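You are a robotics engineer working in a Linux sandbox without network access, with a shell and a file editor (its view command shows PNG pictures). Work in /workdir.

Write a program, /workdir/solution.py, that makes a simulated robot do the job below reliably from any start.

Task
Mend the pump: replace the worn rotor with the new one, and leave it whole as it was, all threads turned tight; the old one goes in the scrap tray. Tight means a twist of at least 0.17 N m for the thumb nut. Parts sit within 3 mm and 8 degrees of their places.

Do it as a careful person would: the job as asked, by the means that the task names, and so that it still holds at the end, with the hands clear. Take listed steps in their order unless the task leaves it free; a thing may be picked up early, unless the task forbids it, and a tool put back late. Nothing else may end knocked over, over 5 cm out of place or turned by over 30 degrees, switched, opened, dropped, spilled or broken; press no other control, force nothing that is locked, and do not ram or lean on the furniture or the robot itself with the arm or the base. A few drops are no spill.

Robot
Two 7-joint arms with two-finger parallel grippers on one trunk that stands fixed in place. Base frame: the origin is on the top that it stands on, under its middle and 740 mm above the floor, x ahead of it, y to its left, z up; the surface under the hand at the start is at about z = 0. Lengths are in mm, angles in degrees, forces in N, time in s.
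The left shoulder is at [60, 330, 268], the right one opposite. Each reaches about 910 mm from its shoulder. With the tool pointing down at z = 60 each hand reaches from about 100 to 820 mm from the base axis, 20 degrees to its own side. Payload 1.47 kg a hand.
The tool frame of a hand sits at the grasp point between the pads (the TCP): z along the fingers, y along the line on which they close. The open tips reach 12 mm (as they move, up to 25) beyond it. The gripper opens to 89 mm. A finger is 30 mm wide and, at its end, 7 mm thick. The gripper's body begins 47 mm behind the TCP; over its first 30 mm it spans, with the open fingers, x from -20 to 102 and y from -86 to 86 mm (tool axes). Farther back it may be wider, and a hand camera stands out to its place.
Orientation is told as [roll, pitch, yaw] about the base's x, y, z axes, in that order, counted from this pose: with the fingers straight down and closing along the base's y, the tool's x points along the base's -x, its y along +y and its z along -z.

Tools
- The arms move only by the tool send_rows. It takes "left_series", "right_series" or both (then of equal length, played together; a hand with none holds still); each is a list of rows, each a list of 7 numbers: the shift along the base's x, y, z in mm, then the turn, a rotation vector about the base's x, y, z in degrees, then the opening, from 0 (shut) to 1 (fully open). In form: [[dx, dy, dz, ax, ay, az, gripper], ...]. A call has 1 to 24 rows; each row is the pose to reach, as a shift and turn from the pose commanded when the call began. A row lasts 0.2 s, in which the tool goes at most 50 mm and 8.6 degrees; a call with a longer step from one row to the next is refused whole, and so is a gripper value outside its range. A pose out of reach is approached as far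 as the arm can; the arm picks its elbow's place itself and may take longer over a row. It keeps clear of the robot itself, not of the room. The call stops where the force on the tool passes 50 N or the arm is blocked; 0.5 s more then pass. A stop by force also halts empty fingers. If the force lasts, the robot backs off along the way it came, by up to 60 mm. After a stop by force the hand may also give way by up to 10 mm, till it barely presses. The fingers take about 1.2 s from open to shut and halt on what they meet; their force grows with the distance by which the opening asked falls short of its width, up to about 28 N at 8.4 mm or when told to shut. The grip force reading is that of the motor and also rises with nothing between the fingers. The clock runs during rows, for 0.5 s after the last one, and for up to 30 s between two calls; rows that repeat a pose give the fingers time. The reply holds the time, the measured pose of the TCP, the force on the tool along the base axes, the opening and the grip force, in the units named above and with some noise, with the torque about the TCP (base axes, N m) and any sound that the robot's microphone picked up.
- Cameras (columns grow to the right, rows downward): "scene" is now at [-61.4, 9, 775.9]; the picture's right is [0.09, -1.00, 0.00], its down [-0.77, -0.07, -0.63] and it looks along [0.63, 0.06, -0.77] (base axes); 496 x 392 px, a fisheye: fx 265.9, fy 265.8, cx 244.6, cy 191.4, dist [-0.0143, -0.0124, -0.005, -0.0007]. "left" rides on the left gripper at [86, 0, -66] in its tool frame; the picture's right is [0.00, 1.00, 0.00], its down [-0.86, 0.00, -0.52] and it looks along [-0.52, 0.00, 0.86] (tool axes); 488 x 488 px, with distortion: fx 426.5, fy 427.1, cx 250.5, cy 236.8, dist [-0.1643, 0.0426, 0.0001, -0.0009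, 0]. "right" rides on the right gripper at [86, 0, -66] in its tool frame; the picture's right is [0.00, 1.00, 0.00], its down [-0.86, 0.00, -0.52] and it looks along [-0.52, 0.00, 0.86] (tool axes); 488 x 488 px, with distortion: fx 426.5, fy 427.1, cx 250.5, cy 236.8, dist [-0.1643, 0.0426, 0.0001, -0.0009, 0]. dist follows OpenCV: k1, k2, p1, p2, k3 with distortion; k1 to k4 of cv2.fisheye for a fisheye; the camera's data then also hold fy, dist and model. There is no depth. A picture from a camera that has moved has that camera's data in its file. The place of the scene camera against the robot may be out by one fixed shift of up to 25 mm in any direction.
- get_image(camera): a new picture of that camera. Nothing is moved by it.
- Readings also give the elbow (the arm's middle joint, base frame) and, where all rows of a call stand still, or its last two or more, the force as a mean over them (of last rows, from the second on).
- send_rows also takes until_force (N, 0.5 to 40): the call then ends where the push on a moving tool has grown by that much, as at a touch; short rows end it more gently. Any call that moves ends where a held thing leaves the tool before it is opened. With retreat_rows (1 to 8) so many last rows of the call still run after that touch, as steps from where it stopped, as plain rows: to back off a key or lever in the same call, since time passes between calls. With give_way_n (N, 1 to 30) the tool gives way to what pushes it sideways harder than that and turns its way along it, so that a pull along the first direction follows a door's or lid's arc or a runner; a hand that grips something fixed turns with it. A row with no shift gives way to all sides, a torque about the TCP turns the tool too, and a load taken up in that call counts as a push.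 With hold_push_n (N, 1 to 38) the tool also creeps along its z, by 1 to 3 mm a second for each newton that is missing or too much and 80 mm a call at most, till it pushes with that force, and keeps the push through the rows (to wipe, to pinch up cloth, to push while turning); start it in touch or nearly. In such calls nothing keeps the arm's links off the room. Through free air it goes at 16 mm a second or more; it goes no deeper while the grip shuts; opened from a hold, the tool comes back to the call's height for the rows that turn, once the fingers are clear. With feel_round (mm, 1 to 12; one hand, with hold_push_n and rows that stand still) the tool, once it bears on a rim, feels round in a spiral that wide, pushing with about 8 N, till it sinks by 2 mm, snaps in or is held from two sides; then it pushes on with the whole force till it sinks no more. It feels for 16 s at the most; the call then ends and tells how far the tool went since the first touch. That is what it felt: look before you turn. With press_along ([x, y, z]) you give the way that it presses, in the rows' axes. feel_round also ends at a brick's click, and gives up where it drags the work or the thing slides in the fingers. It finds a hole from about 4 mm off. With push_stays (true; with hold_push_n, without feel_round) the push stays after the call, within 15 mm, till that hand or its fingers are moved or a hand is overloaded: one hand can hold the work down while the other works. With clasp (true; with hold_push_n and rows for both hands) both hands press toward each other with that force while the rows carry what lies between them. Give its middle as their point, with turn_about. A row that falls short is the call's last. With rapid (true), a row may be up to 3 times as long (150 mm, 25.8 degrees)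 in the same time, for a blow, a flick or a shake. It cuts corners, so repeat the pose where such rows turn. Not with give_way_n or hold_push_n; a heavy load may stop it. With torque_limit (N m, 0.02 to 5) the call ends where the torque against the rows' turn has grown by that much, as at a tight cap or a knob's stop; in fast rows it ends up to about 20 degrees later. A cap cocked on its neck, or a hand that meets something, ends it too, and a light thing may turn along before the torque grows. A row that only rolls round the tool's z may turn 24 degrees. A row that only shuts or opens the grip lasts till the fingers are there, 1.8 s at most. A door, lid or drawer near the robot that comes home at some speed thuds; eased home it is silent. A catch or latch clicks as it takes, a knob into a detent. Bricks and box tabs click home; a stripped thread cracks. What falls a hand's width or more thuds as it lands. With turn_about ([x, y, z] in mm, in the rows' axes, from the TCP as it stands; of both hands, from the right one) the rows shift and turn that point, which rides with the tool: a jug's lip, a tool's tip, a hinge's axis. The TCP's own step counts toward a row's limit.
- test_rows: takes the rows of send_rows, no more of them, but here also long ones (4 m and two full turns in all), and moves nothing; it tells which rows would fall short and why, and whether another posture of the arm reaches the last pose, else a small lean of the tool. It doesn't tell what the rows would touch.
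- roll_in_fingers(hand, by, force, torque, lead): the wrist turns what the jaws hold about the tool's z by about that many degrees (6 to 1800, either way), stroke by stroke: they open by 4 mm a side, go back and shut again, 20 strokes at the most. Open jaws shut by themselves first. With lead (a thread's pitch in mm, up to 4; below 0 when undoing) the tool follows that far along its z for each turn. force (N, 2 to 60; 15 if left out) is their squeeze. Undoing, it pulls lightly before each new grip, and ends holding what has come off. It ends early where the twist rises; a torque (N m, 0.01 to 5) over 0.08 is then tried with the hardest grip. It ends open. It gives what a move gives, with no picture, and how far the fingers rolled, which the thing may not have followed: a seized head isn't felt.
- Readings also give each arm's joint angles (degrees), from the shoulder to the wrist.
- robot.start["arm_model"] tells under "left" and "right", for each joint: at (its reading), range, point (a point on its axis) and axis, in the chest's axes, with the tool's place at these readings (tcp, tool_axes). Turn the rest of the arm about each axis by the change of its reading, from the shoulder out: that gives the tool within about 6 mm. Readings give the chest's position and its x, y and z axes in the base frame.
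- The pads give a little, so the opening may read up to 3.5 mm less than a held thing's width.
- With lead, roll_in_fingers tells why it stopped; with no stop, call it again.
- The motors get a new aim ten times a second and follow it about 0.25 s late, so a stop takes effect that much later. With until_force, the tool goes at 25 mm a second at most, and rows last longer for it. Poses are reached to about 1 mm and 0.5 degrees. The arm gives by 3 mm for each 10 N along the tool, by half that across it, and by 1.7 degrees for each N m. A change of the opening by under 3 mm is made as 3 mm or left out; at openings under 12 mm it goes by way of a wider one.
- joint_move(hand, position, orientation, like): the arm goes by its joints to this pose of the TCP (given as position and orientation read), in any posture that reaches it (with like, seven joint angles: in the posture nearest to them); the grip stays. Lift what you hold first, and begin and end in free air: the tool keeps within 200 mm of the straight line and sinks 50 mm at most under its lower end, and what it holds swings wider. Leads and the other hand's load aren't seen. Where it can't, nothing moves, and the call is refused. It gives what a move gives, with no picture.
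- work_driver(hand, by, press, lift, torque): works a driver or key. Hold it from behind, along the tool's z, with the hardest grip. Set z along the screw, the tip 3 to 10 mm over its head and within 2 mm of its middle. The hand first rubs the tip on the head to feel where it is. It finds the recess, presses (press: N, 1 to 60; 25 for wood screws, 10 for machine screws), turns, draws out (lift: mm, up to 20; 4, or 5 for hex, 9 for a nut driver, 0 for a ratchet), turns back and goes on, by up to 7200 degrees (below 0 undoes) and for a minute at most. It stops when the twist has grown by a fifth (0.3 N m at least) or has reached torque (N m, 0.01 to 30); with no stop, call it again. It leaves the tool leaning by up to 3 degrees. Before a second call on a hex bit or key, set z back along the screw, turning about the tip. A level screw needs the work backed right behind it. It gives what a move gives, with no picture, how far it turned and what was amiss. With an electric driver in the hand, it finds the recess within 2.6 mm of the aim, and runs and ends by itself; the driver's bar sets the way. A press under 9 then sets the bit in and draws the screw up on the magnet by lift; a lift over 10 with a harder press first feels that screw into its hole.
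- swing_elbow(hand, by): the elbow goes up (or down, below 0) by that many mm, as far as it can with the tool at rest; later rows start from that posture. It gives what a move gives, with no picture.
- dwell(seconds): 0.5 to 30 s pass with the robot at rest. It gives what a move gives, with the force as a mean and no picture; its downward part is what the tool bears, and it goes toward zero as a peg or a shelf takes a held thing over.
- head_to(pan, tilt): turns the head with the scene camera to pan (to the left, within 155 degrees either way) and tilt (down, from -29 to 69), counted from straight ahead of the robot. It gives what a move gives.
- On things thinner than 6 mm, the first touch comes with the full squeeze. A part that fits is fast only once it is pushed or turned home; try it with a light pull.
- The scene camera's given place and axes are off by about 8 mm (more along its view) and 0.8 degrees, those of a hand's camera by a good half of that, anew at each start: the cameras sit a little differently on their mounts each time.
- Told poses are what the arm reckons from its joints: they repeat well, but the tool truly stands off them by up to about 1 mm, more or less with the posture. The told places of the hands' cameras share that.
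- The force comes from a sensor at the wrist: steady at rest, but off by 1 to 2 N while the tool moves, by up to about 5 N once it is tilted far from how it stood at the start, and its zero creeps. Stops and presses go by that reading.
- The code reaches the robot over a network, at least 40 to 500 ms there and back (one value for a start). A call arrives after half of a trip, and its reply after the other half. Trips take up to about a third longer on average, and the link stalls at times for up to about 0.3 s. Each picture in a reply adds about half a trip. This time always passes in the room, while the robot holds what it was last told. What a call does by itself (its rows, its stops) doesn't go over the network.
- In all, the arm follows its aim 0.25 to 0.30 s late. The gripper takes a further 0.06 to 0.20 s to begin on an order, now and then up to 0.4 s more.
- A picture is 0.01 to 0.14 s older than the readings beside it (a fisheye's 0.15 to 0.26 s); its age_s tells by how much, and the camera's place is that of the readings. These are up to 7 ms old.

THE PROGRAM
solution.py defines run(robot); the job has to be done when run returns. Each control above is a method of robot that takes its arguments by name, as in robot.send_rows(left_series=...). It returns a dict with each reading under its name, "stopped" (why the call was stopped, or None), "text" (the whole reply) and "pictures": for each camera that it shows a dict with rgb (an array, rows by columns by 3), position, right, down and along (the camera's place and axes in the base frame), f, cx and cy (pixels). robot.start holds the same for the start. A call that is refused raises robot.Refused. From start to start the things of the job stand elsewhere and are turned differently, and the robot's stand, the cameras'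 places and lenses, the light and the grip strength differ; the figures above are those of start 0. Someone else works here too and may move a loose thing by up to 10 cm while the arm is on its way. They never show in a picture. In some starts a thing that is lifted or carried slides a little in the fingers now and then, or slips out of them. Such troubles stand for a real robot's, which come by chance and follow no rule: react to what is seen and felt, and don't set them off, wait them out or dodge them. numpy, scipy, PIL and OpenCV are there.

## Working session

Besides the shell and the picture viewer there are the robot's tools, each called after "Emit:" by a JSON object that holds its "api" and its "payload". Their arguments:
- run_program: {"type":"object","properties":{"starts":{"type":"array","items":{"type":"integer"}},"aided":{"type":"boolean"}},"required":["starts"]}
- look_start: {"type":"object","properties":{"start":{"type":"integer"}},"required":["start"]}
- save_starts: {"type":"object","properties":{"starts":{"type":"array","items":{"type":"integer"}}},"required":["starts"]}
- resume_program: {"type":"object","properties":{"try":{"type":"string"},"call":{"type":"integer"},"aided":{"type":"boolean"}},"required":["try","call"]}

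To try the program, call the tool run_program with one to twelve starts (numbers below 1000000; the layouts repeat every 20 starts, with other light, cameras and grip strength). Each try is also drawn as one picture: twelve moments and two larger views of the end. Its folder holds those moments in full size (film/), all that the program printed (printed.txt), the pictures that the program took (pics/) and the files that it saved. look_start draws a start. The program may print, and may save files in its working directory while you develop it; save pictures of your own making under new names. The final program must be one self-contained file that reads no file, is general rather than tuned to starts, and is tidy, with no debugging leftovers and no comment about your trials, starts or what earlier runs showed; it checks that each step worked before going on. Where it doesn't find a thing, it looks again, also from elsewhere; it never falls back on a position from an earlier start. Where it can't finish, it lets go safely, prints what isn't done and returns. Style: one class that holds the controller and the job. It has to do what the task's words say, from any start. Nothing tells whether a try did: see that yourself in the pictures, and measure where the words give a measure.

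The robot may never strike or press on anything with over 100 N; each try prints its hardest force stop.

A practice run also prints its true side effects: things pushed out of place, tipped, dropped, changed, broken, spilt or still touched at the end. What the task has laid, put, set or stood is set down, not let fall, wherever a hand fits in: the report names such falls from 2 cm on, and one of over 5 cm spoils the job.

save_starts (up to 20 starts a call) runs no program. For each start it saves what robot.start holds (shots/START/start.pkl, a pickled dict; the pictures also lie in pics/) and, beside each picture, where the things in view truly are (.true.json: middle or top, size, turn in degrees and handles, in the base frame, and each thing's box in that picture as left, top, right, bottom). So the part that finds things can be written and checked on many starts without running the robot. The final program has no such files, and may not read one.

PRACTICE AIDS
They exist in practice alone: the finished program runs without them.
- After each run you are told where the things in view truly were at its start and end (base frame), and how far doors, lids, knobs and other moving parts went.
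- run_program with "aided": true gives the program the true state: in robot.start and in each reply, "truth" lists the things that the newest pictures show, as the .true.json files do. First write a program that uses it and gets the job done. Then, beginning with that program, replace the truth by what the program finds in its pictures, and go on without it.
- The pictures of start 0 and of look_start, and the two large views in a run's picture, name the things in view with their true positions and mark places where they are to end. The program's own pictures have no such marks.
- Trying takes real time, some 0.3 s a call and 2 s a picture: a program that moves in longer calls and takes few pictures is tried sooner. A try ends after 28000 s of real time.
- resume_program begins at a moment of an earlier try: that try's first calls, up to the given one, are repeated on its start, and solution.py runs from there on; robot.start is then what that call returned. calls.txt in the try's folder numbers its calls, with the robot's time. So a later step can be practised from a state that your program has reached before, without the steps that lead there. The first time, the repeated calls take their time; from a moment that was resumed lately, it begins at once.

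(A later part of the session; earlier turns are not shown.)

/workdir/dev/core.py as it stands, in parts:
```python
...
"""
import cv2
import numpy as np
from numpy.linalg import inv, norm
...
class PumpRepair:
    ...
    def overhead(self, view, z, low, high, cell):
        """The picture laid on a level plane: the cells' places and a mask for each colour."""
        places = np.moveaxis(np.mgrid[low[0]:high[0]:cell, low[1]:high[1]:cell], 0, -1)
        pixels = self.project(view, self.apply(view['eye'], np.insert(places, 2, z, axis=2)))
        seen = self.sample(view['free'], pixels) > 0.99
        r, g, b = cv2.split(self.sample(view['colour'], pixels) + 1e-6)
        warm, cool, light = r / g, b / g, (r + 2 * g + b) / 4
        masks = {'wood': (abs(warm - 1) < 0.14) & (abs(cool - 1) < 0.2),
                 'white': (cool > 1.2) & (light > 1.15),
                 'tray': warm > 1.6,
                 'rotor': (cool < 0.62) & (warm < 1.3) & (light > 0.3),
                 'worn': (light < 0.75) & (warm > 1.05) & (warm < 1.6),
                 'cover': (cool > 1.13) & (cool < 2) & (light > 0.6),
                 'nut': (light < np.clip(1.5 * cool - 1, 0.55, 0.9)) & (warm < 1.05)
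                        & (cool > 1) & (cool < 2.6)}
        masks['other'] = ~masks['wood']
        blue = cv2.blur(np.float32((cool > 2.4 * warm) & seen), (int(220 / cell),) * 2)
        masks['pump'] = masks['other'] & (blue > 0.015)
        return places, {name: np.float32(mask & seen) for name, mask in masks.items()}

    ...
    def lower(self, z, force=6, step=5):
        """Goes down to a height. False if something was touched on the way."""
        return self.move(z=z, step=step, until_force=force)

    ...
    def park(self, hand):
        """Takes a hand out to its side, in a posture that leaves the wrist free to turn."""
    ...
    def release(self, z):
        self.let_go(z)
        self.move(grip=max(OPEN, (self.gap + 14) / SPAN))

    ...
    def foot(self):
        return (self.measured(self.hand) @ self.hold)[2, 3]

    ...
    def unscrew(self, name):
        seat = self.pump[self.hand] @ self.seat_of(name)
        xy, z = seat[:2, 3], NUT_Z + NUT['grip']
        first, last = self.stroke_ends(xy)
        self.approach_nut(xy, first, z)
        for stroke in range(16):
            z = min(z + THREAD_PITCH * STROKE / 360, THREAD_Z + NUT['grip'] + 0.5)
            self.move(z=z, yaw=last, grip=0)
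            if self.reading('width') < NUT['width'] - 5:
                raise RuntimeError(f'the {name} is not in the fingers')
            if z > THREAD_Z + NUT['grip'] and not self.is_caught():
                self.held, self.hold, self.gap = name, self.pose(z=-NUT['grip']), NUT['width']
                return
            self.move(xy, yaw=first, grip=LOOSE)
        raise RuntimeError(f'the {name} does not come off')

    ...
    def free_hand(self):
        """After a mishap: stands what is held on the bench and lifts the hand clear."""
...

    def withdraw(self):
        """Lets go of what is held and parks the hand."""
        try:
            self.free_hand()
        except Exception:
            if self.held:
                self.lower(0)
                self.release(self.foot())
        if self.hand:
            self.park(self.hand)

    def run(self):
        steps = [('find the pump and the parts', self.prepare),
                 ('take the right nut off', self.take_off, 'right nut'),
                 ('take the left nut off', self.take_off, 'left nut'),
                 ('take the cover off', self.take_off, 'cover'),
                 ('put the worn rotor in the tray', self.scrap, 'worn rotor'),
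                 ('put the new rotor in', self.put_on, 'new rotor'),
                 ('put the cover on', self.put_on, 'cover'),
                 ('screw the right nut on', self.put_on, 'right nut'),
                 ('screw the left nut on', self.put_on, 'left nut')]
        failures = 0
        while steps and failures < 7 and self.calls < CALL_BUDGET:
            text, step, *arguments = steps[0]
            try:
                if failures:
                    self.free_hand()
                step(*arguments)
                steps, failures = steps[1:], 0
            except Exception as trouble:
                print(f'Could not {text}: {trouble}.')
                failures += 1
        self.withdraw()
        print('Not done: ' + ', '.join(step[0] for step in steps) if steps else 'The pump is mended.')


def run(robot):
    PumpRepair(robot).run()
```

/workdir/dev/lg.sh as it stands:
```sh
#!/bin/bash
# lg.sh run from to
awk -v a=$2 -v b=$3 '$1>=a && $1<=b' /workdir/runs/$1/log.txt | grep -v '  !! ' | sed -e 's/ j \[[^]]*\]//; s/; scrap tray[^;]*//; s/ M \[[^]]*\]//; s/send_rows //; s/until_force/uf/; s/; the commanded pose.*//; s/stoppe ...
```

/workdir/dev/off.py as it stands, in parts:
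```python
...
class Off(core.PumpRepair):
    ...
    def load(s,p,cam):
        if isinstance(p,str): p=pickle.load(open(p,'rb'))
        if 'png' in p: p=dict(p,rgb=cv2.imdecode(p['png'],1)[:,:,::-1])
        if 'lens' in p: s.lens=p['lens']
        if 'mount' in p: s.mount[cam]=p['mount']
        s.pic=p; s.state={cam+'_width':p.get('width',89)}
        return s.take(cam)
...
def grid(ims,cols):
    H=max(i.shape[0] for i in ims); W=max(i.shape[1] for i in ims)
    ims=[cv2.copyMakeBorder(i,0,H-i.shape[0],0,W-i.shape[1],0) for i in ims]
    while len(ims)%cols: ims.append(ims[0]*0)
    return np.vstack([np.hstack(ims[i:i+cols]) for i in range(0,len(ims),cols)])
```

Emit:
{"api": "run_program", "payload": {"starts": [64,61,62,71,65,69,70,60], "aided": true}}

```text
start 64: the program ran to its end; ended at 316 s after 128 calls; force stops 0; side effects: none; picture: runs/028_start64/film.png
truly, at the start (base frame, mm): new rotor middle [250.0, -258.0, 18.0], turned 114.0 degrees; pump cover middle [360.0, -50.0, 87.0], turned -90.0 degrees; thumb nut middle [360.0, 2.0, 89.0], turned -90.0 degrees; thumb nut middle [360.0, -102.0, 89.0], turned -90.0 degrees; worn rotor middle [360.0, -50.0, 74.0], turned -90.0 degrees; scrap tray top [340.0, 200.0, 4.0], turned -90.0 degrees; scrap tray middle [340.0, 200.0, 14.0], turned -90.0 degrees; leaflet middle [689.0, -138.0, 133.0], turned -100.0 degrees
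truly, at the end (base frame, mm): new rotor middle [250.0, -258.0, 18.0], turned 114.0 degrees; pump cover middle [360.0, -50.0, 87.0], turned -90.0 degrees; thumb nut middle [360.0, 2.0, 89.0], turned -90.0 degrees; thumb nut middle [107.0, -146.0, 10.0], turned -141.0 degrees; worn rotor middle [360.0, -50.0, 74.0], turned -90.0 degrees; scrap tray top [340.0, 200.0, 4.0], turned -90.0 degrees; scrap tray middle [340.0, 200.0, 14.0], turned -90.0 degrees
spot (34, -72)
  60  157.4 want right
  60  157.4 aims 17
  61  157.4 aim [30.8 -83.9 29.6 75.0 -10.0 0.0]
  72  187.4 SHOVED [30.4 -85.0 0.0 89.9 0.0 0.0]
  85  214.8    examine right nut [405.2 -122.8 3.2 8.5 36.6 16.9] tilt 40 q 0.19 (0 s)
  92  229.4    examine right nut [353.3 -41.3 82.6 27.4 30.0 82.9] tilt 84 q 0.35 (2 s)
  99  246.6    examine right nut [334.3 -112.4 12.4 1.3 1.5 67.9] tilt 68 q 0.17 (0 s)
 109  269.4    examine right nut [30.6 -84.9 0.0 0.0 -1.3 2.1] tilt 2 q 0.83 (0 s)
ERR the fingers did not get hold of the right nut
 125  306.3 HANDY [107.4 -145.7 0.0 -0.0 0.0 0.0] in 7

start 61: the program ran to its end; ended at 180 s after 69 calls; force stops 0; side effects: dp nut1 is still touched; picture: runs/028_start61/film.png
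truly, at the start (base frame, mm): new rotor middle [252.0, -247.0, 18.0], turned -48.0 degrees; pump cover middle [310.0, -50.0, 87.0], turned -90.0 degrees; thumb nut middle [310.0, 2.0, 89.0], turned -90.0 degrees; thumb nut middle [310.0, -102.0, 89.0], turned -90.0 degrees; worn rotor middle [310.0, -50.0, 74.0], turned -90.0 degrees; scrap tray top [290.0, 200.0, 4.0], turned -90.0 degrees; leaflet middle [552.0, -81.0, 133.0], turned -86.0 degrees; scrap tray middle [290.0, 200.0, 14.0], turned -90.0 degrees
truly, at the end (base frame, mm): new rotor middle [252.0, -247.0, 18.0], turned -48.0 degrees; pump cover middle [310.0, -50.0, 87.0], turned -90.0 degrees; thumb nut middle [310.0, 2.0, 89.0], turned -90.0 degrees; thumb nut middle [69.0, -51.0, 139.0], turned 117.0 degrees; worn rotor middle [310.0, -50.0, 74.0], turned -90.0 degrees; scrap tray top [290.0, 200.0, 4.0], turned -90.0 degrees; scrap tray middle [290.0, 200.0, 14.0], turned -90.0 degrees
spot (70, -45)
  60  157.1 want right
  60  157.1 aims 10
  61  157.1 aim [74.2 -52.3 30.3 -240.0 -10.0 0.0]
CRASH ~~~~~~~~~~~~~~~~~~~^^^^^^^^^^^^
  File "solution.py", line 1007, in set_down
    self.travel(xy, yaw, pitch)
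    ~~~~~~~~~~~^^^^^^^^^^^^^^^^
  File "solution.py", line 561, in travel
    raise RuntimeError(f'the {self.hand} hand did not get through')
RuntimeError: the right hand did not get through

start 62: the program ran to its end; ended at 269 s after 109 calls; force stops 0; side effects: none; picture: runs/028_start62/film.png
truly, at the start (base frame, mm): new rotor middle [251.0, -218.0, 18.0], turned -53.0 degrees; pump cover middle [310.0, -50.0, 87.0], turned -90.0 degrees; thumb nut middle [310.0, 2.0, 89.0], turned -90.0 degrees; thumb nut middle [310.0, -102.0, 89.0], turned -90.0 degrees; worn rotor middle [310.0, -50.0, 74.0], turned -90.0 degrees; scrap tray top [290.0, 200.0, 4.0], turned -90.0 degrees; leaflet middle [571.0, 6.0, 133.0], turned -94.0 degrees; scrap tray middle [290.0, 200.0, 14.0], turned -90.0 degrees
truly, at the end (base frame, mm): new rotor middle [251.0, -218.0, 18.0], turned -53.0 degrees; pump cover middle [310.0, -50.0, 87.0], turned -90.0 degrees; thumb nut middle [310.0, 2.0, 89.0], turned -90.0 degrees; thumb nut middle [4.0, -94.0, 10.0], turned -145.0 degrees; worn rotor middle [310.0, -50.0, 74.0], turned -90.0 degrees; scrap tray top [290.0, 200.0, 4.0], turned -90.0 degrees; scrap tray middle [290.0, 200.0, 14.0], turned -90.0 degrees
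spot (5, -85)
  60  154.7 want right
  60  154.7 aims 32
  61  154.7 aim [2.7 -93.7 28.5 75.0 0.0 0.0]
  72  182.3 SHOVED [2.9 -93.5 0.0 90.0 0.0 0.0]
  85  210.9    examine right nut [280.4 -113.2 16.2 0.3 0.3 77.0] tilt 77 q 0.19 (0 s)
  92  225.5    examine right nut [337.5 -112.3 16.4 2.1 -26.1 82.5] tilt 83 q 0.21 (0 s)
 101  243.0    examine right nut [308.0 -66.9 61.9 -0.0 -11.6 9.2] tilt 15 q 0.26 (2 s)
 106  260.1 HANDY [3.1 -94.3 0.0 0.0 0.0 0.0] in 31

start 71: the program ran to its end; ended at 459 s after 199 calls; force stops 0; side effects: none; picture: runs/028_start71/film.png
truly, at the start (base frame, mm): new rotor middle [233.0, -246.0, 18.0], turned 113.0 degrees; pump cover middle [310.0, 0.0, 87.0], turned -90.0 degrees; thumb nut middle [310.0, 52.0, 89.0], turned -90.0 degrees; thumb nut middle [310.0, -52.0, 89.0], turned -90.0 degrees; worn rotor middle [310.0, 0.0, 74.0], turned -90.0 degrees; scrap tray top [290.0, 250.0, 4.0], turned -90.0 degrees; leaflet middle [554.0, -85.0, 133.0], turned -74.0 degrees; scrap tray middle [290.0, 250.0, 14.0], turned -90.0 degrees
truly, at the end (base frame, mm): new rotor middle [233.0, -246.0, 18.0], turned 113.0 degrees; pump cover middle [310.0, 0.0, 87.0], turned -90.0 degrees; thumb nut middle [310.0, 52.0, 89.0], turned -90.0 degrees; thumb nut middle [182.0, 29.0, 10.0], turned -63.0 degrees; worn rotor middle [310.0, 0.0, 74.0], turned -90.0 degrees; scrap tray top [290.0, 250.0, 4.0], turned -90.0 degrees; scrap tray middle [290.0, 250.0, 14.0], turned -90.0 degrees
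spot (95, 0)
  60  152.4 want right
  60  152.4 aims 20
  61  152.4 aim [102.2 0.0 29.3 0.0 50.0 0.0]
  74  187.4 SHOVED [94.7 -0.2 0.0 45.0 0.0 0.0]
  87  212.6    examine right nut [361.0 -77.0 -8.6 -0.0 -1.2 6.6] tilt 7 q 0.25 (0 s)
  94  225.0    examine right nut [292.8 -71.9 13.4 89.7 -56.4 -94.0] tilt 92 q 0.24 (0 s)
 101  238.6    examine right nut [301.0 -5.7 80.8 -30.2 56.4 -78.9] tilt 84 q 0.44 (2 s)
 109  256.3    examine right nut [101.4 -8.7 24.6 -45.1 29.1 -95.2] tilt 95 q 0.48 (0 s)
 115  269.0    examine right nut [339.1 -63.0 17.1 3.2 0.0 73.3] tilt 73 q 0.21 (0 s)
 126  295.9    examine right nut [669.6 410.8 12.6 1.3 -26.9 -81.0] tilt 82 q 0.18 (0 s)
 135  319.3    examine right nut [625.1 -484.1 16.1 -0.0 80.5 13.3] tilt 81 q 0.20 (0 s)
 145  343.2    examine right nut [346.4 63.6 30.8 6.0 0.0 -117.5] tilt 118 q 0.31 (0 s)
 154  360.4    examine right nut [338.9 -63.7 20.6 -6.1 25.0 75.9] tilt 77 q 0.21 (0 s)
 163  378.8    examine right nut [96.0 2.7 14.6 33.7 57.2 64.6] tilt 77 q 0.59 (0 s)
ERR the fingers did not get hold of the right nut
 181  416.7    examine right nut [100.1 9.1 6.1 -7.6 0.9 -42.1] tilt 42 q 0.78 (0 s)
 196  449.2 HANDY [181.4 30.0 0.0 0.0 0.0 0.0] in 22

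start 65: the program ran to its end; ended at 318 s after 125 calls; force stops 0; side effects: none; picture: runs/028_start65/film.png
truly, at the start (base frame, mm): new rotor middle [136.0, -43.0, 18.0], turned 12.0 degrees; pump cover middle [310.0, -50.0, 87.0], turned -90.0 degrees; thumb nut middle [310.0, 2.0, 89.0], turned -90.0 degrees; thumb nut middle [310.0, -102.0, 89.0], turned -90.0 degrees; worn rotor middle [310.0, -50.0, 74.0], turned -90.0 degrees; scrap tray top [290.0, 200.0, 4.0], turned -90.0 degrees; leaflet middle [531.0, 35.0, 133.0], turned -85.0 degrees; scrap tray middle [290.0, 200.0, 14.0], turned -90.0 degrees
truly, at the end (base frame, mm): new rotor middle [136.0, -43.0, 18.0], turned 12.0 degrees; pump cover middle [310.0, -50.0, 87.0], turned -90.0 degrees; thumb nut middle [310.0, 2.0, 89.0], turned -90.0 degrees; thumb nut middle [186.0, 34.0, 10.0], turned 81.0 degrees; worn rotor middle [310.0, -50.0, 74.0], turned -90.0 degrees; scrap tray top [290.0, 200.0, 4.0], turned -90.0 degrees; scrap tray middle [290.0, 200.0, 14.0], turned -90.0 degrees
spot (40, 72)
  60  163.4 want right
  60  163.4 aims 31
  61  163.4 aim [44.5 79.8 33.5 -120.0 0.0 0.0]
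  73  195.9 SHOVED [44.7 80.1 0.0 -105.0 0.0 0.0]
  86  222.5    examine right nut [355.5 -124.0 13.6 -180.0 80.7 178.5] tilt 99 q 0.26 (0 s)
  93  237.3    examine right nut [300.7 -43.2 80.0 18.1 50.5 57.1] tilt 70 q 0.40 (2 s)
 100  254.9    examine right nut [339.9 -112.7 -0.0 6.6 19.3 28.9] tilt 34 q 0.21 (0 s)
 122  306.1 HANDY [185.1 35.3 0.0 -0.0 0.0 0.0] in 46

start 69: the program ran to its end; ended at 306 s after 109 calls; force stops 0; side effects: none; picture: runs/028_start69/film.png
truly, at the start (base frame, mm): new rotor middle [202.0, -65.0, 18.0], turned -114.0 degrees; pump cover middle [310.0, -50.0, 87.0], turned -90.0 degrees; thumb nut middle [310.0, 2.0, 89.0], turned -90.0 degrees; thumb nut middle [310.0, -102.0, 89.0], turned -90.0 degrees; worn rotor middle [310.0, -50.0, 74.0], turned -90.0 degrees; scrap tray top [290.0, 200.0, 4.0], turned -90.0 degrees; scrap tray middle [290.0, 200.0, 14.0], turned -90.0 degrees; leaflet middle [657.0, -104.0, 133.0], turned -90.0 degrees
truly, at the end (base frame, mm): new rotor middle [202.0, -65.0, 18.0], turned -114.0 degrees; pump cover middle [310.0, -50.0, 87.0], turned -90.0 degrees; thumb nut middle [310.0, 2.0, 89.0], turned -90.0 degrees; thumb nut middle [59.0, -131.0, 10.0], turned -158.0 degrees; worn rotor middle [310.0, -50.0, 74.0], turned -90.0 degrees; scrap tray top [290.0, 200.0, 4.0], turned -90.0 degrees; scrap tray middle [290.0, 200.0, 14.0], turned -90.0 degrees
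spot (60, -130)
  60  174.6 want right
  60  174.6 aims 127
  61  174.6 aim [58.6 -131.4 29.1 45.0 10.0 0.0]
  73  209.5 SHOVED [59.9 -130.3 0.0 75.1 0.0 0.0]
  86  239.2    examine right nut [356.1 -121.0 13.3 -0.0 51.1 12.1] tilt 52 q 0.22 (0 s)
  93  256.1    examine right nut [369.9 -55.4 82.0 -180.0 -89.2 -178.6] tilt 91 q 0.29 (2 s)
 100  275.5    examine right nut [356.8 -120.0 14.4 180.0 81.9 -178.2] tilt 98 q 0.23 (0 s)
 106  294.2 HANDY [60.0 -130.9 0.0 -0.0 0.0 0.0] in 30

start 70: the program ran to its end; ended at 275 s after 118 calls; force stops 0; side effects: none; picture: runs/028_start70/film.png
truly, at the start (base frame, mm): new rotor middle [234.0, -233.0, 18.0], turned -89.0 degrees; pump cover middle [360.0, 0.0, 87.0], turned -90.0 degrees; thumb nut middle [360.0, 52.0, 89.0], turned -90.0 degrees; thumb nut middle [360.0, -52.0, 89.0], turned -90.0 degrees; worn rotor middle [360.0, 0.0, 74.0], turned -90.0 degrees; scrap tray top [340.0, 250.0, 4.0], turned -90.0 degrees; scrap tray middle [340.0, 250.0, 14.0], turned -90.0 degrees; leaflet middle [696.0, -125.0, 133.0], turned -90.0 degrees
truly, at the end (base frame, mm): new rotor middle [234.0, -233.0, 18.0], turned -89.0 degrees; pump cover middle [360.0, 0.0, 87.0], turned -90.0 degrees; thumb nut middle [360.0, 52.0, 89.0], turned -90.0 degrees; thumb nut middle [-9.0, -119.0, 10.0], turned -157.0 degrees; worn rotor middle [360.0, 0.0, 74.0], turned -90.0 degrees; scrap tray top [340.0, 250.0, 4.0], turned -90.0 degrees; scrap tray middle [340.0, 250.0, 14.0], turned -90.0 degrees
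spot (-10, -120)
  60  148.0 want right
  60  148.0 aims 123
  61  148.0 aim [-10.0 -120.0 28.5 60.0 0.0 0.0]
  72  172.1 SHOVED [-9.9 -119.1 0.0 75.0 0.0 0.0]
  85  196.3    examine right nut [411.6 -66.8 9.2 1.7 2.1 37.7] tilt 38 q 0.22 (0 s)
  92  210.3    examine right nut [320.6 -65.1 17.1 1.1 11.8 40.0] tilt 41 q 0.22 (0 s)
  99  224.2    examine right nut [381.0 -63.7 17.9 0.7 0.8 71.3] tilt 71 q 0.16 (0 s)
 106  237.9    examine right nut [298.5 28.2 76.1 -0.0 78.5 0.2] tilt 79 q 0.32 (2 s)
 115  266.1 HANDY [-9.7 -118.9 0.0 -0.0 0.0 0.0] in 40

start 60: the program ran to its end; ended at 257 s after 100 calls; force stops 0; side effects: none; picture: runs/028_start60/film.png
truly, at the start (base frame, mm): new rotor middle [305.0, -200.0, 18.0], turned 78.0 degrees; pump cover middle [310.0, 0.0, 87.0], turned -90.0 degrees; thumb nut middle [310.0, 52.0, 89.0], turned -90.0 degrees; thumb nut middle [310.0, -52.0, 89.0], turned -90.0 degrees; worn rotor middle [310.0, 0.0, 74.0], turned -90.0 degrees; scrap tray top [290.0, 250.0, 4.0], turned -90.0 degrees; leaflet middle [530.0, 28.0, 133.0], turned -95.0 degrees; scrap tray middle [290.0, 250.0, 14.0], turned -90.0 degrees
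truly, at the end (base frame, mm): new rotor middle [305.0, -200.0, 18.0], turned 78.0 degrees; pump cover middle [310.0, 0.0, 87.0], turned -90.0 degrees; thumb nut middle [310.0, 52.0, 89.0], turned -90.0 degrees; thumb nut middle [177.0, 44.0, 10.0], turned 81.0 degrees; worn rotor middle [310.0, 0.0, 74.0], turned -90.0 degrees; scrap tray top [290.0, 250.0, 4.0], turned -90.0 degrees; scrap tray middle [290.0, 250.0, 14.0], turned -90.0 degrees
spot (85, 40)
  60  159.5 want right
  60  159.5 aims 21
  61  159.5 aim [87.2 48.1 30.3 -105.0 -10.0 0.0]
  73  193.3 SHOVED [87.8 50.8 0.0 -135.0 0.0 0.0]
  97  247.9 HANDY [176.6 43.3 0.0 0.0 0.0 0.0] in 21
```

```bash
cd /workdir; bash dev/lg.sh 028_start61 60 70 330;  bash dev/lg.sh 028_start64 100 128 200
```

```text
  60  157.1 PIC 12 right new rotor [252 -247 0] y-48 t0; pump cover [310 -50 74] y-90 t0; thumb nut [310 2 79] y-90 t0; thumb nut [336 -211 0] y128 t0; worn rotor [310 -50 56] y-90 t0
  60  157.1    match nut [335.9 -210.5 0.0 -0.0 0.0 0.0] q 1.00
  60  157.1    match nut [335.9 -210.5 0.0 -0.0 0.0 0.0] q 1.00
  60  157.1 want right
  60  157.1 aims 10
  61  157.1 test_rows [-261 159 -119 -19 12 -233 0] every row is in reach
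  61  157.1 aim [74.2 -52.3 30.3 -240.0 -10.0 0.0]
  62  157.1 test_rows [2 1 -120 -1 -10 5 0] every row is in reach
  62  157.1 >> close_on right nut [335.9 -210.5 0.0 -0.0 0.0 0.0] [ 337.88 -210.47   29.11    0.    -10.      0.  ] 0.41 10.60 32.60
  63  162.8 r  p [337.5 -209.9 150.4] o [0.1 -9.8 -0.2] F [0.1 0.7 0.3] w 36.4 g 0.0 
  64  168.1 r {'uf': 6} p [337.6 -210.1 43.9] o [0.0 -9.8 -0.2] F [0.1 0.6 0.3] w 36.4 g 0.1 
  65  169.3 r {'uf': 6} p [337.8 -210.3 29.2] o [0.0 -9.8 -0.2] F [0.1 0.7 0.1] w 36.4 g 0.0 
  66  170.8 r  p [338.0 -210.2 29.4] o [0.0 -9.8 -0.2] F [0.1 0.8 0.5] w 24.7 g 27.9 
  67  172.0 r {'uf': 15} p [337.5 -210.6 36.5] o [0.0 -9.8 -0.2] F [0.1 0.9 -0.1] w 24.7 g 27.5 
  67  172.0 >> set_down [ 74.2  -52.27] -240.00 -10.00
  68  177.4 r  p [74.0 -52.0 158.3] o [0.3 -0.2 47.9] F [-0.3 -0.1 0.0] w 24.7 g 27.8 
  69  179.6 r  p [73.8 -52.0 158.6] o [0.2 -2.1 -10.7] F [-0.1 0.1 0.1] w 24.7 g 27.3 right hand out of reach, approached as far as the arm can: row 8 (row 8: the arm would meet the robot's body; short by 0.0 mm and 5.0 degrees)
 100  248.4 r  p [360.6 -136.6 200.2] o [-0.3 0.0 94.7] F [-0.3 0.1 0.1] w 44.8 g 0.1 
 101  252.8 r  p [259.9 -500.1 319.7] o [-0.2 -0.1 94.7] F [-0.1 0.5 0.2] w 88.8 g 0.0 
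 102  257.1 joint_move r  p [261.5 -499.7 319.7] o [0.0 0.1 -85.3] F [-0.2 0.1 0.0] w 88.8 g 0.1 
 103  257.1 PIC 24 scene new rotor [250 -258 0] y114 t0; pump cover [360 -50 74] y-90 t0; thumb nut [360 2 79] y-90 t0; thumb nut [30 -86 0] y-144 t0; worn rotor [360 -50 56] y-90 t0
 103  257.1 >> inspect right nut [ 30. -91.]
 104  264.1 r  p [45.8 -133.3 149.4] o [-0.1 0.4 153.3] F [-0.8 -0.1 0.1] w 44.8 g 0.1 
 105  264.1 PIC 25 right new rotor [250 -258 0] y114 t0; pump cover [360 -50 74] y-90 t0; thumb nut [360 2 79] y-90 t0; thumb nut [30 -86 0] y-144 t0; worn rotor [360 -50 56] y-90 t0
 105  264.1    match nut [30.3 -85.2 0.0 0.0 0.0 0.0] q 0.62
 105  264.1    match nut [30.3 -85.2 0.0 0.0 0.0 0.0] q 0.62
 106  267.8 r  p [45.5 -131.3 150.4] o [0.1 -0.1 63.2] F [-0.4 -0.1 0.3] w 44.8 g 0.1 
 107  267.8 PIC 26 right new rotor [250 -258 0] y114 t0; pump cover [360 -50 74] y-90 t0; thumb nut [360 2 79] y-90 t0; thumb nut [30 -86 0] y-144 t0; worn rotor [360 -50 56] y-90 t0
 108  269.4 r  p [45.3 -132.4 150.0] o [0.0 0.2 17.9] F [-0.2 0.1 0.0] w 44.8 g 0.0 
 109  269.4 PIC 27 right new rotor [250 -258 0] y114 t0; pump cover [360 -50 74] y-90 t0; thumb nut [360 2 79] y-90 t0; thumb nut [30 -86 0] y-144 t0; worn rotor [360 -50 56] y-90 t0
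 109  269.4    examine right nut [30.6 -84.9 0.0 0.0 -1.3 2.1] tilt 2 q 0.83 (0 s)
 110  269.4 test_rows [-7 43 -119 -22 3 -227 0] every row is in reach
 110  269.4 >> close_on right nut [30.4 -85.2 0.0 0.0 0.0 0.0] [  37.63  -89.4    30.33 -210.    -10.      0.  ] 0.41 10.60 32.60
 111  277.3 r  p [41.3 -106.2 173.6] o [-0.2 -6.2 -123.3] F [-0.1 0.1 0.1] w 36.8 g 0.0 
 112  280.6 r  p [37.6 -89.7 150.3] o [-0.4 -10.2 150.3] F [-0.2 -0.3 0.0] w 36.8 g 0.0 
 113  286.5 r {'uf': 6} p [37.8 -90.3 40.4] o [-0.2 -10.4 150.3] F [-0.3 -0.1 0.3] w 36.8 g 0.1 
 114  287.6 r {'uf': 6} p [38.0 -89.8 30.1] o [-0.2 -10.4 150.3] F [-0.4 -0.2 0.1] w 36.8 g 0.0 
 115  289.1 r  p [38.0 -89.9 30.1] o [-0.3 -10.4 150.3] F [-0.3 0.0 0.2] w 0.0 g 22.5 
 116  290.9 r  p [38.0 -89.9 30.1] o [-0.3 -10.4 150.3] F [-0.4 -0.1 0.2] w 36.8 g 0.0 
 116  290.9 >> free_hand
 117  292.0 r  p [38.0 -89.9 30.0] o [-0.3 -10.4 150.3] F [-0.2 0.0 0.1] w 44.8 g 0.1 
 118  293.7 r  p [37.8 -90.4 150.0] o [-0.2 -10.2 150.1] F [-0.4 0.1 -0.1] w 44.8 g 0.1 
 118  293.7 >> stand_up right nut
 118  293.7 >> locate right nut
 118  293.7 >> inspect right nut [ 30.36 -85.21]
 119  295.0 r  p [47.5 -132.3 150.4] o [-0.2 -0.4 154.6] F [-0.3 0.6 -0.2] w 44.8 g 0.1 
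 120  295.0 PIC 28 right new rotor [250 -258 0] y114 t0; pump cover [360 -50 74] y-90 t0; thumb nut [360 2 79] y-90 t0; thumb nut [107 -146 0] y-141 t0; worn rotor [360 -50 56] y-90 t0
 120  295.0    match nut [30.9 -48.7 0.0 -0.0 0.0 0.0] q 0.00
 120  295.0    match nut [30.7 -83.7 0.0 0.0 0.0 0.0] q 0.00
 121  297.9 r  p [46.9 -131.9 249.4] o [-0.1 -0.1 154.6] F [-0.4 0.0 0.1] w 88.4 g 0.1 
 122  297.9 PIC 29 right new rotor [250 -258 0] y114 t0; pump cover [360 -50 74] y-90 t0; thumb nut [360 2 79] y-90 t0; thumb nut [107 -146 0] y-141 t0; worn rotor [360 -50 56] y-90 t0
 122  297.9 >> inspect right nut [ 107.36 -146.21]
 123  304.3 r  p [94.2 -142.3 172.2] o [0.1 -0.1 -32.1] F [-0.5 -0.1 0.1] w 44.8 g 0.1 
 124  306.3 r  p [106.9 -145.6 150.3] o [0.1 0.1 15.4] F [-0.4 -0.3 0.3] w 44.8 g 0.1 
 125  306.3 PIC 30 right new rotor [250 -258 0] y114 t0; pump cover [360 -50 74] y-90 t0; thumb nut [360 2 79] y-90 t0; thumb nut [107 -146 0] y-141 t0; worn rotor [360 -50 56] y-90 t0
 125  306.3    match nut [107.4 -145.7 0.0 -0.0 0.0 0.0] q 0.97
 125  306.3    match nut [107.4 -145.7 0.0 -0.0 0.0 0.0] q 0.97
 125  306.3 HANDY [107.4 -145.7 0.0 -0.0 0.0 0.0] in 7
 125  306.3 >> free_hand
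 125  306.3 >> park right
 126  307.9 r  p [107.6 -147.0 199.7] o [0.2 -0.1 14.9] F [-0.5 0.1 -0.3] w 44.8 g 0.0 
 127  313.2 r  p [259.3 -500.9 320.5] o [0.3 -0.1 14.9] F [-0.2 0.1 0.2] w 88.8 g 0.1 
 128  316.2 joint_move r  p [260.2 -500.1 320.3] o [-0.1 0.2 -85.5] F [-0.5 -0.2 0.2] w 88.8 g 0.0 
```

```bash
cd /workdir; ls start0/pics; cat start0/pics/000_scene.true.json 2>/dev/null | head -c 3000; ls shots | head -30; ls shots/0/pics
```

```text
000_left.json
000_left.png
000_right.json
000_right.png
000_scene.json
000_scene.png
0
1
10
11
12
13
14
15
16
17
18
19
2
3
4
5
6
7
8
9
000_left.json
000_left.png
000_left.true.json
000_right.json
000_right.png
000_right.true.json
000_scene.json
000_scene.png
000_scene.true.json
```

View /workdir/runs/024_start76/film.png

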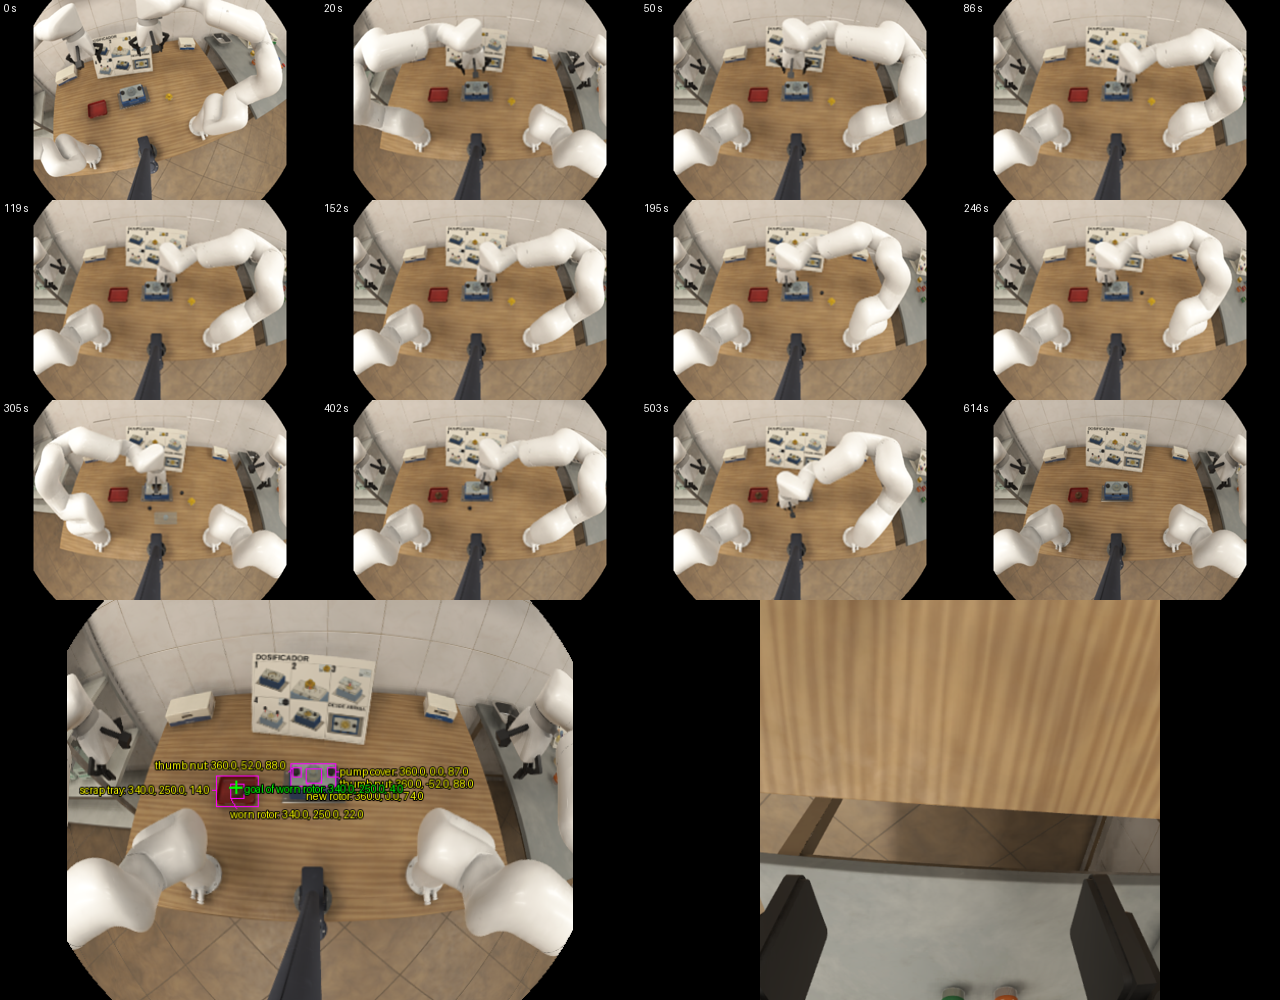

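```bash
cd /workdir; cat shots/0/pics/000_scene.true.json | tr -d ' \n' | head -c 3500; echo; cd dev; python3 - <<'EOF'
from off import *
P=pickle.load(open('/workdir/runs/024_start76/pics.pkl','rb'))
for i,p in enumerate(P): print(i,p['cam'],p['held'],np.round(p.get('tcp',[0])),end=' | ')
EOF
```

```text
{"time_s":0.0,"things":[{"name":"newrotor","centre":[305.0,-200.0,18.0],"size":[46.0,46.0,36.0],"yaw":78.0,"tilt":0,"foot_top_z":[0.0,36.0],"box":[317,249,333,263]},{"name":"pumpcover","centre":[310.0,0.0,87.0],"size":[132.0,78.0,25.0],"yaw":-90.0,"tilt":0,"foot_top_z":[74.0,99.0],"box":[241,229,287,255]},{"name":"thumbnut","centre":[310.0,52.0,89.0],"size":[25.0,25.0,19.0],"yaw":-90.0,"tilt":0,"foot_top_z":[79.0,98.0],"box":[242,234,251,244]},{"name":"thumbnut","centre":[310.0,-52.0,89.0],"size":[25.0,25.0,19.0],"yaw":-90.0,"tilt":0,"foot_top_z":[79.0,98.0],"box":[277,236,286,246]},{"name":"wornrotor","centre":[310.0,0.0,74.0],"size":[46.0,46.0,36.0],"yaw":-90.0,"tilt":0,"foot_top_z":[56.0,92.0],"box":[256,236,272,252]},{"name":"scraptray","top":[290.0,250.0,4.0],"size":[116.0,86.0],"yaw":-90.0},{"name":"leaflet","centre":[530.0,28.0,133.0],"size":[420.0,193.0,265.0],"yaw":-95.0,"tilt":0,"foot_top_z":[0.0,265.0],"box":[195,128,328,228]},{"name":"scraptray","centre":[290.0,250.0,14.0],"size":[130.0,100.0,28.0],"yaw":-90.0,"tilt":0,"foot_top_z":[0.0,28.0],"box":[161,233,206,268]}]}
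0 scene None [0] | 1 left None [355.  13. 235.] | 2 left None [357. -40. 150.] | 3 left None [360.   2. 160.] | 4 left None [360.  45. 150.] | 5 left None [360.   0. 160.] | 6 right None [355.  10. 235.] | 7 right None [366. -52. 150.] | 8 right None [370.  -4. 160.] | 9 right None [359.  43. 150.] | 10 right None [359.   2. 160.] | 11 right None [359. -51. 150.] | 12 right None [361.  52. 150.] | 13 left None [345. 251. 150.] | 14 left worn rotor [340. 250.  88.] | 15 left None [339. 250. 150.] | 16 right None [ 294. -217.  150.] | 17 right new rotor [ 294. -218.   45.] | 18 right new rotor [360.   0. 145.] | 19 right None [188. -53. 150.] | 20 right cover [189. -53.  34.] | 21 right cover [361.   0. 132.] | 22 right None [ 357. -161.  150.] | 23 right right nut [ 358. -161.   28.] | 24 right right nut [360. -52. 131.] | 25 right None [359. -51. 107.] | 26 right None [249.  42. 151.] | 27 right left nut [250.  42.  28.] | 28 right left nut [361.  52. 132.] | 29 right None [360.  52. 108.] | 
```

```bash
cd /workdir/dev; python3 - <<'EOF'
from off import *
P=pickle.load(open('/workdir/runs/024_start76/pics.pkl','rb'))
ims=[cv2.imdecode(P[i]['png'],1) for i in (16,18,21,6,10,29)]
ims[0]=cv2.resize(ims[0][110:270,170:330],(488,488),interpolation=cv2.INTER_CUBIC)
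cv2.imwrite('a.png',grid(ims,3))
EOF
```

```text
(no output)
```

View /workdir/dev/a.png

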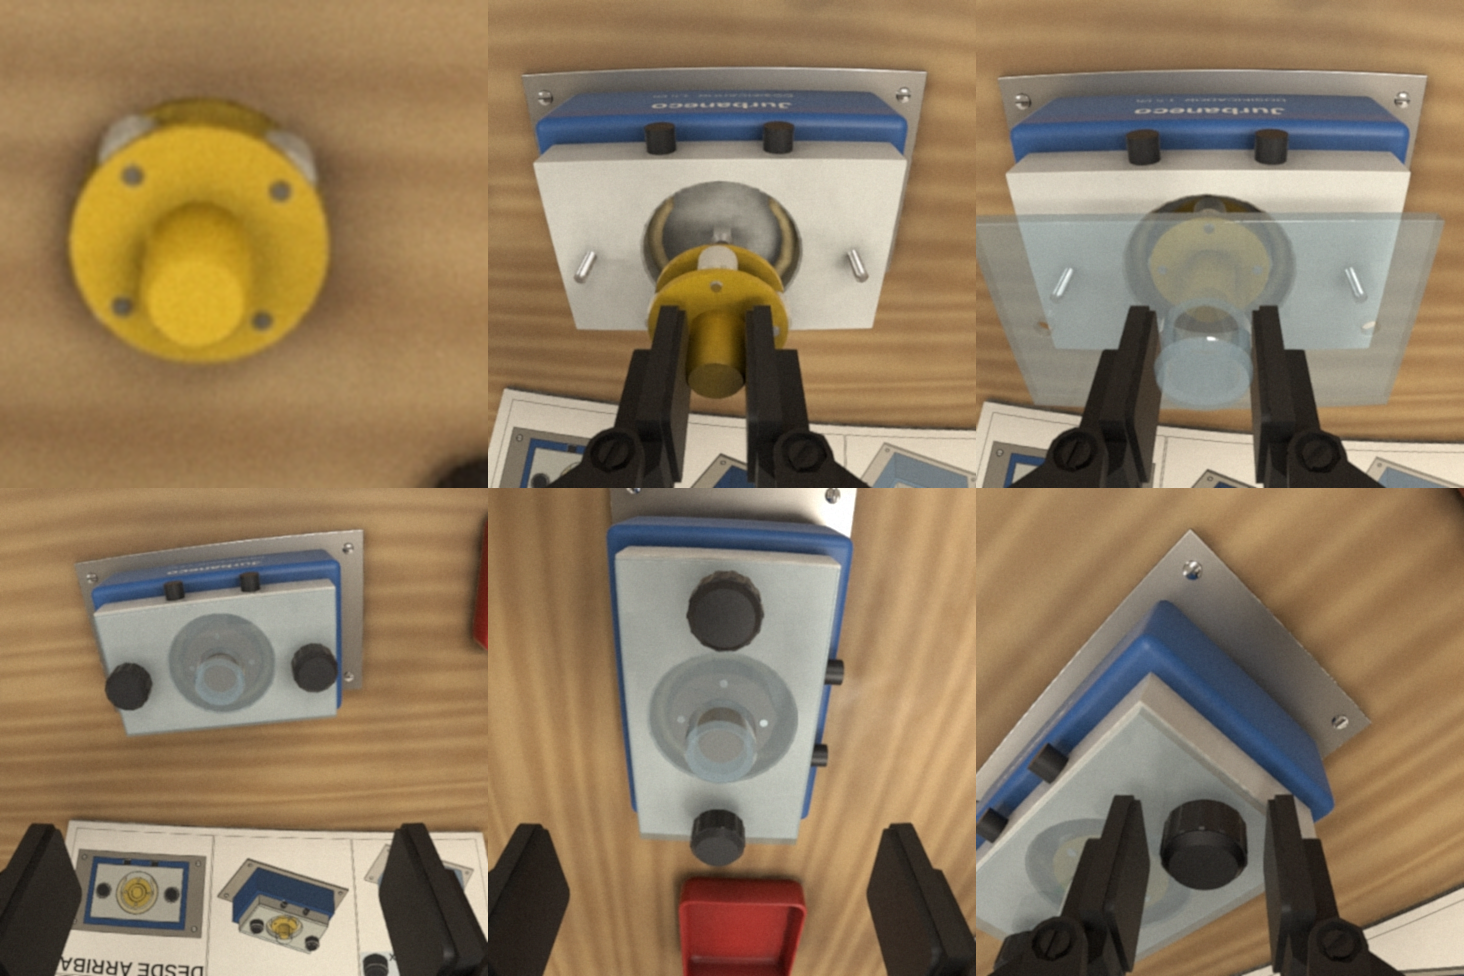

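```bash
cd /workdir/dev; python3 - <<'EOF'
s=open('core.py').read()
old=s[s.index("    def withdraw(self):"):s.index("    def run(self):")]
new='''    def withdraw(self):
        """Lets go of what is held, on a free place or else straight below, and parks the hand."""
        with suppress(Exception):
            self.free_hand()
        with suppress(Exception):
            if self.held:
                self.lower(0)
                self.release(self.foot())
        if self.hand:
            self.park(self.hand)

'''
s=s.replace(old,new)
s=s.replace('"""\nimport cv2','"""\nfrom contextlib import suppress\n\nimport cv2')
s=s.replace("""                 'white': (cool > 1.2) & (light > 1.15),\n""","") if s.count("'white'")==1 else s
open('core.py','w').write(s)
import ast,re,collections
t=ast.parse(s)
names=collections.Counter()
for n in ast.walk(t):
    if isinstance(n,ast.Name): names[n.id]+=1
    if isinstance(n,ast.Attribute): names[n.attr]+=1
for n in ast.walk(t):
    if isinstance(n,ast.FunctionDef):
        if names[n.name]==0: print('unused def',n.name)
        loads={x.id for x in ast.walk(n) if isinstance(x,ast.Name) and isinstance(x.ctx,ast.Load)}
        stores={x.id for x in ast.walk(n) if isinstance(x,ast.Name) and isinstance(x.ctx,ast.Store)}|{a.arg for a in n.args.args}
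        u=stores-loads-{'_','self'}
        if u: print(n.name,'unused',u)
for n in t.body:
    if isinstance(n,ast.Assign):
        for x in ast.walk(n.targets[0]):
            if isinstance(x,ast.Name) and names[x.id]<2: print('unused const',x.id)
print([k for k,v in collections.Counter(re.findall(r"'([a-z_ ]+)'",s)).items() if v==1])
EOF
awk 'length>104{print FILENAME": "FNR": "length}' core.py; head -14 core.py
```

```text
unused def __init__
unscrew unused {'stroke'}
screw_on unused {'stroke'}
['s reckoning less the arm', 's pose in the hand', 'xyz', 'red', 'rim', 'position', 'down', 'along', 'get_image', 'rgb', '_width', 'dist', 'model', 'fisheye', 'cx', 'fy', 'cy', 'pin', 'tilts', 'there have been too many attempts', 'left_position', '_position', 'send_rows', 'stopped', 'until_force', 'out of reach', 'joint_move', 'fall short', 'test_rows', 'head_to', 'the pump is not in sight', 'the fingers met something on the way to the nut', 'find the pump and the parts', 'take the right nut off', 'take the left nut off', 'take the cover off', 'put the worn rotor in the tray', 'put the new rotor in', 'put the cover on', 'screw the right nut on', 'screw the left nut on']
"""Mends the pump: nuts and cover off, worn rotor to the tray, new rotor in, all back on.

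Lengths are in mm, angles in degrees, and a pose is a 4 x 4 matrix in the base frame.
A part's own frame lies at the middle of its foot. A hand's frame lies at the TCP; with the
fingers down its z points up, the jaws close along its y and the camera is on its -x side.
"""
from contextlib import suppress

import cv2
import numpy as np
from numpy.linalg import inv, norm
from scipy.spatial import cKDTree
from scipy.spatial.transform import Rotation
```

```bash
cd /workdir; sed -i 's/for stroke in range(16)/for _ in range(16)/' dev/core.py; cp dev/core.py solution.py; cp dev/core.py dev/core_v4.py; python3 -c "import solution; print('ok')"
```

```text
ok
```

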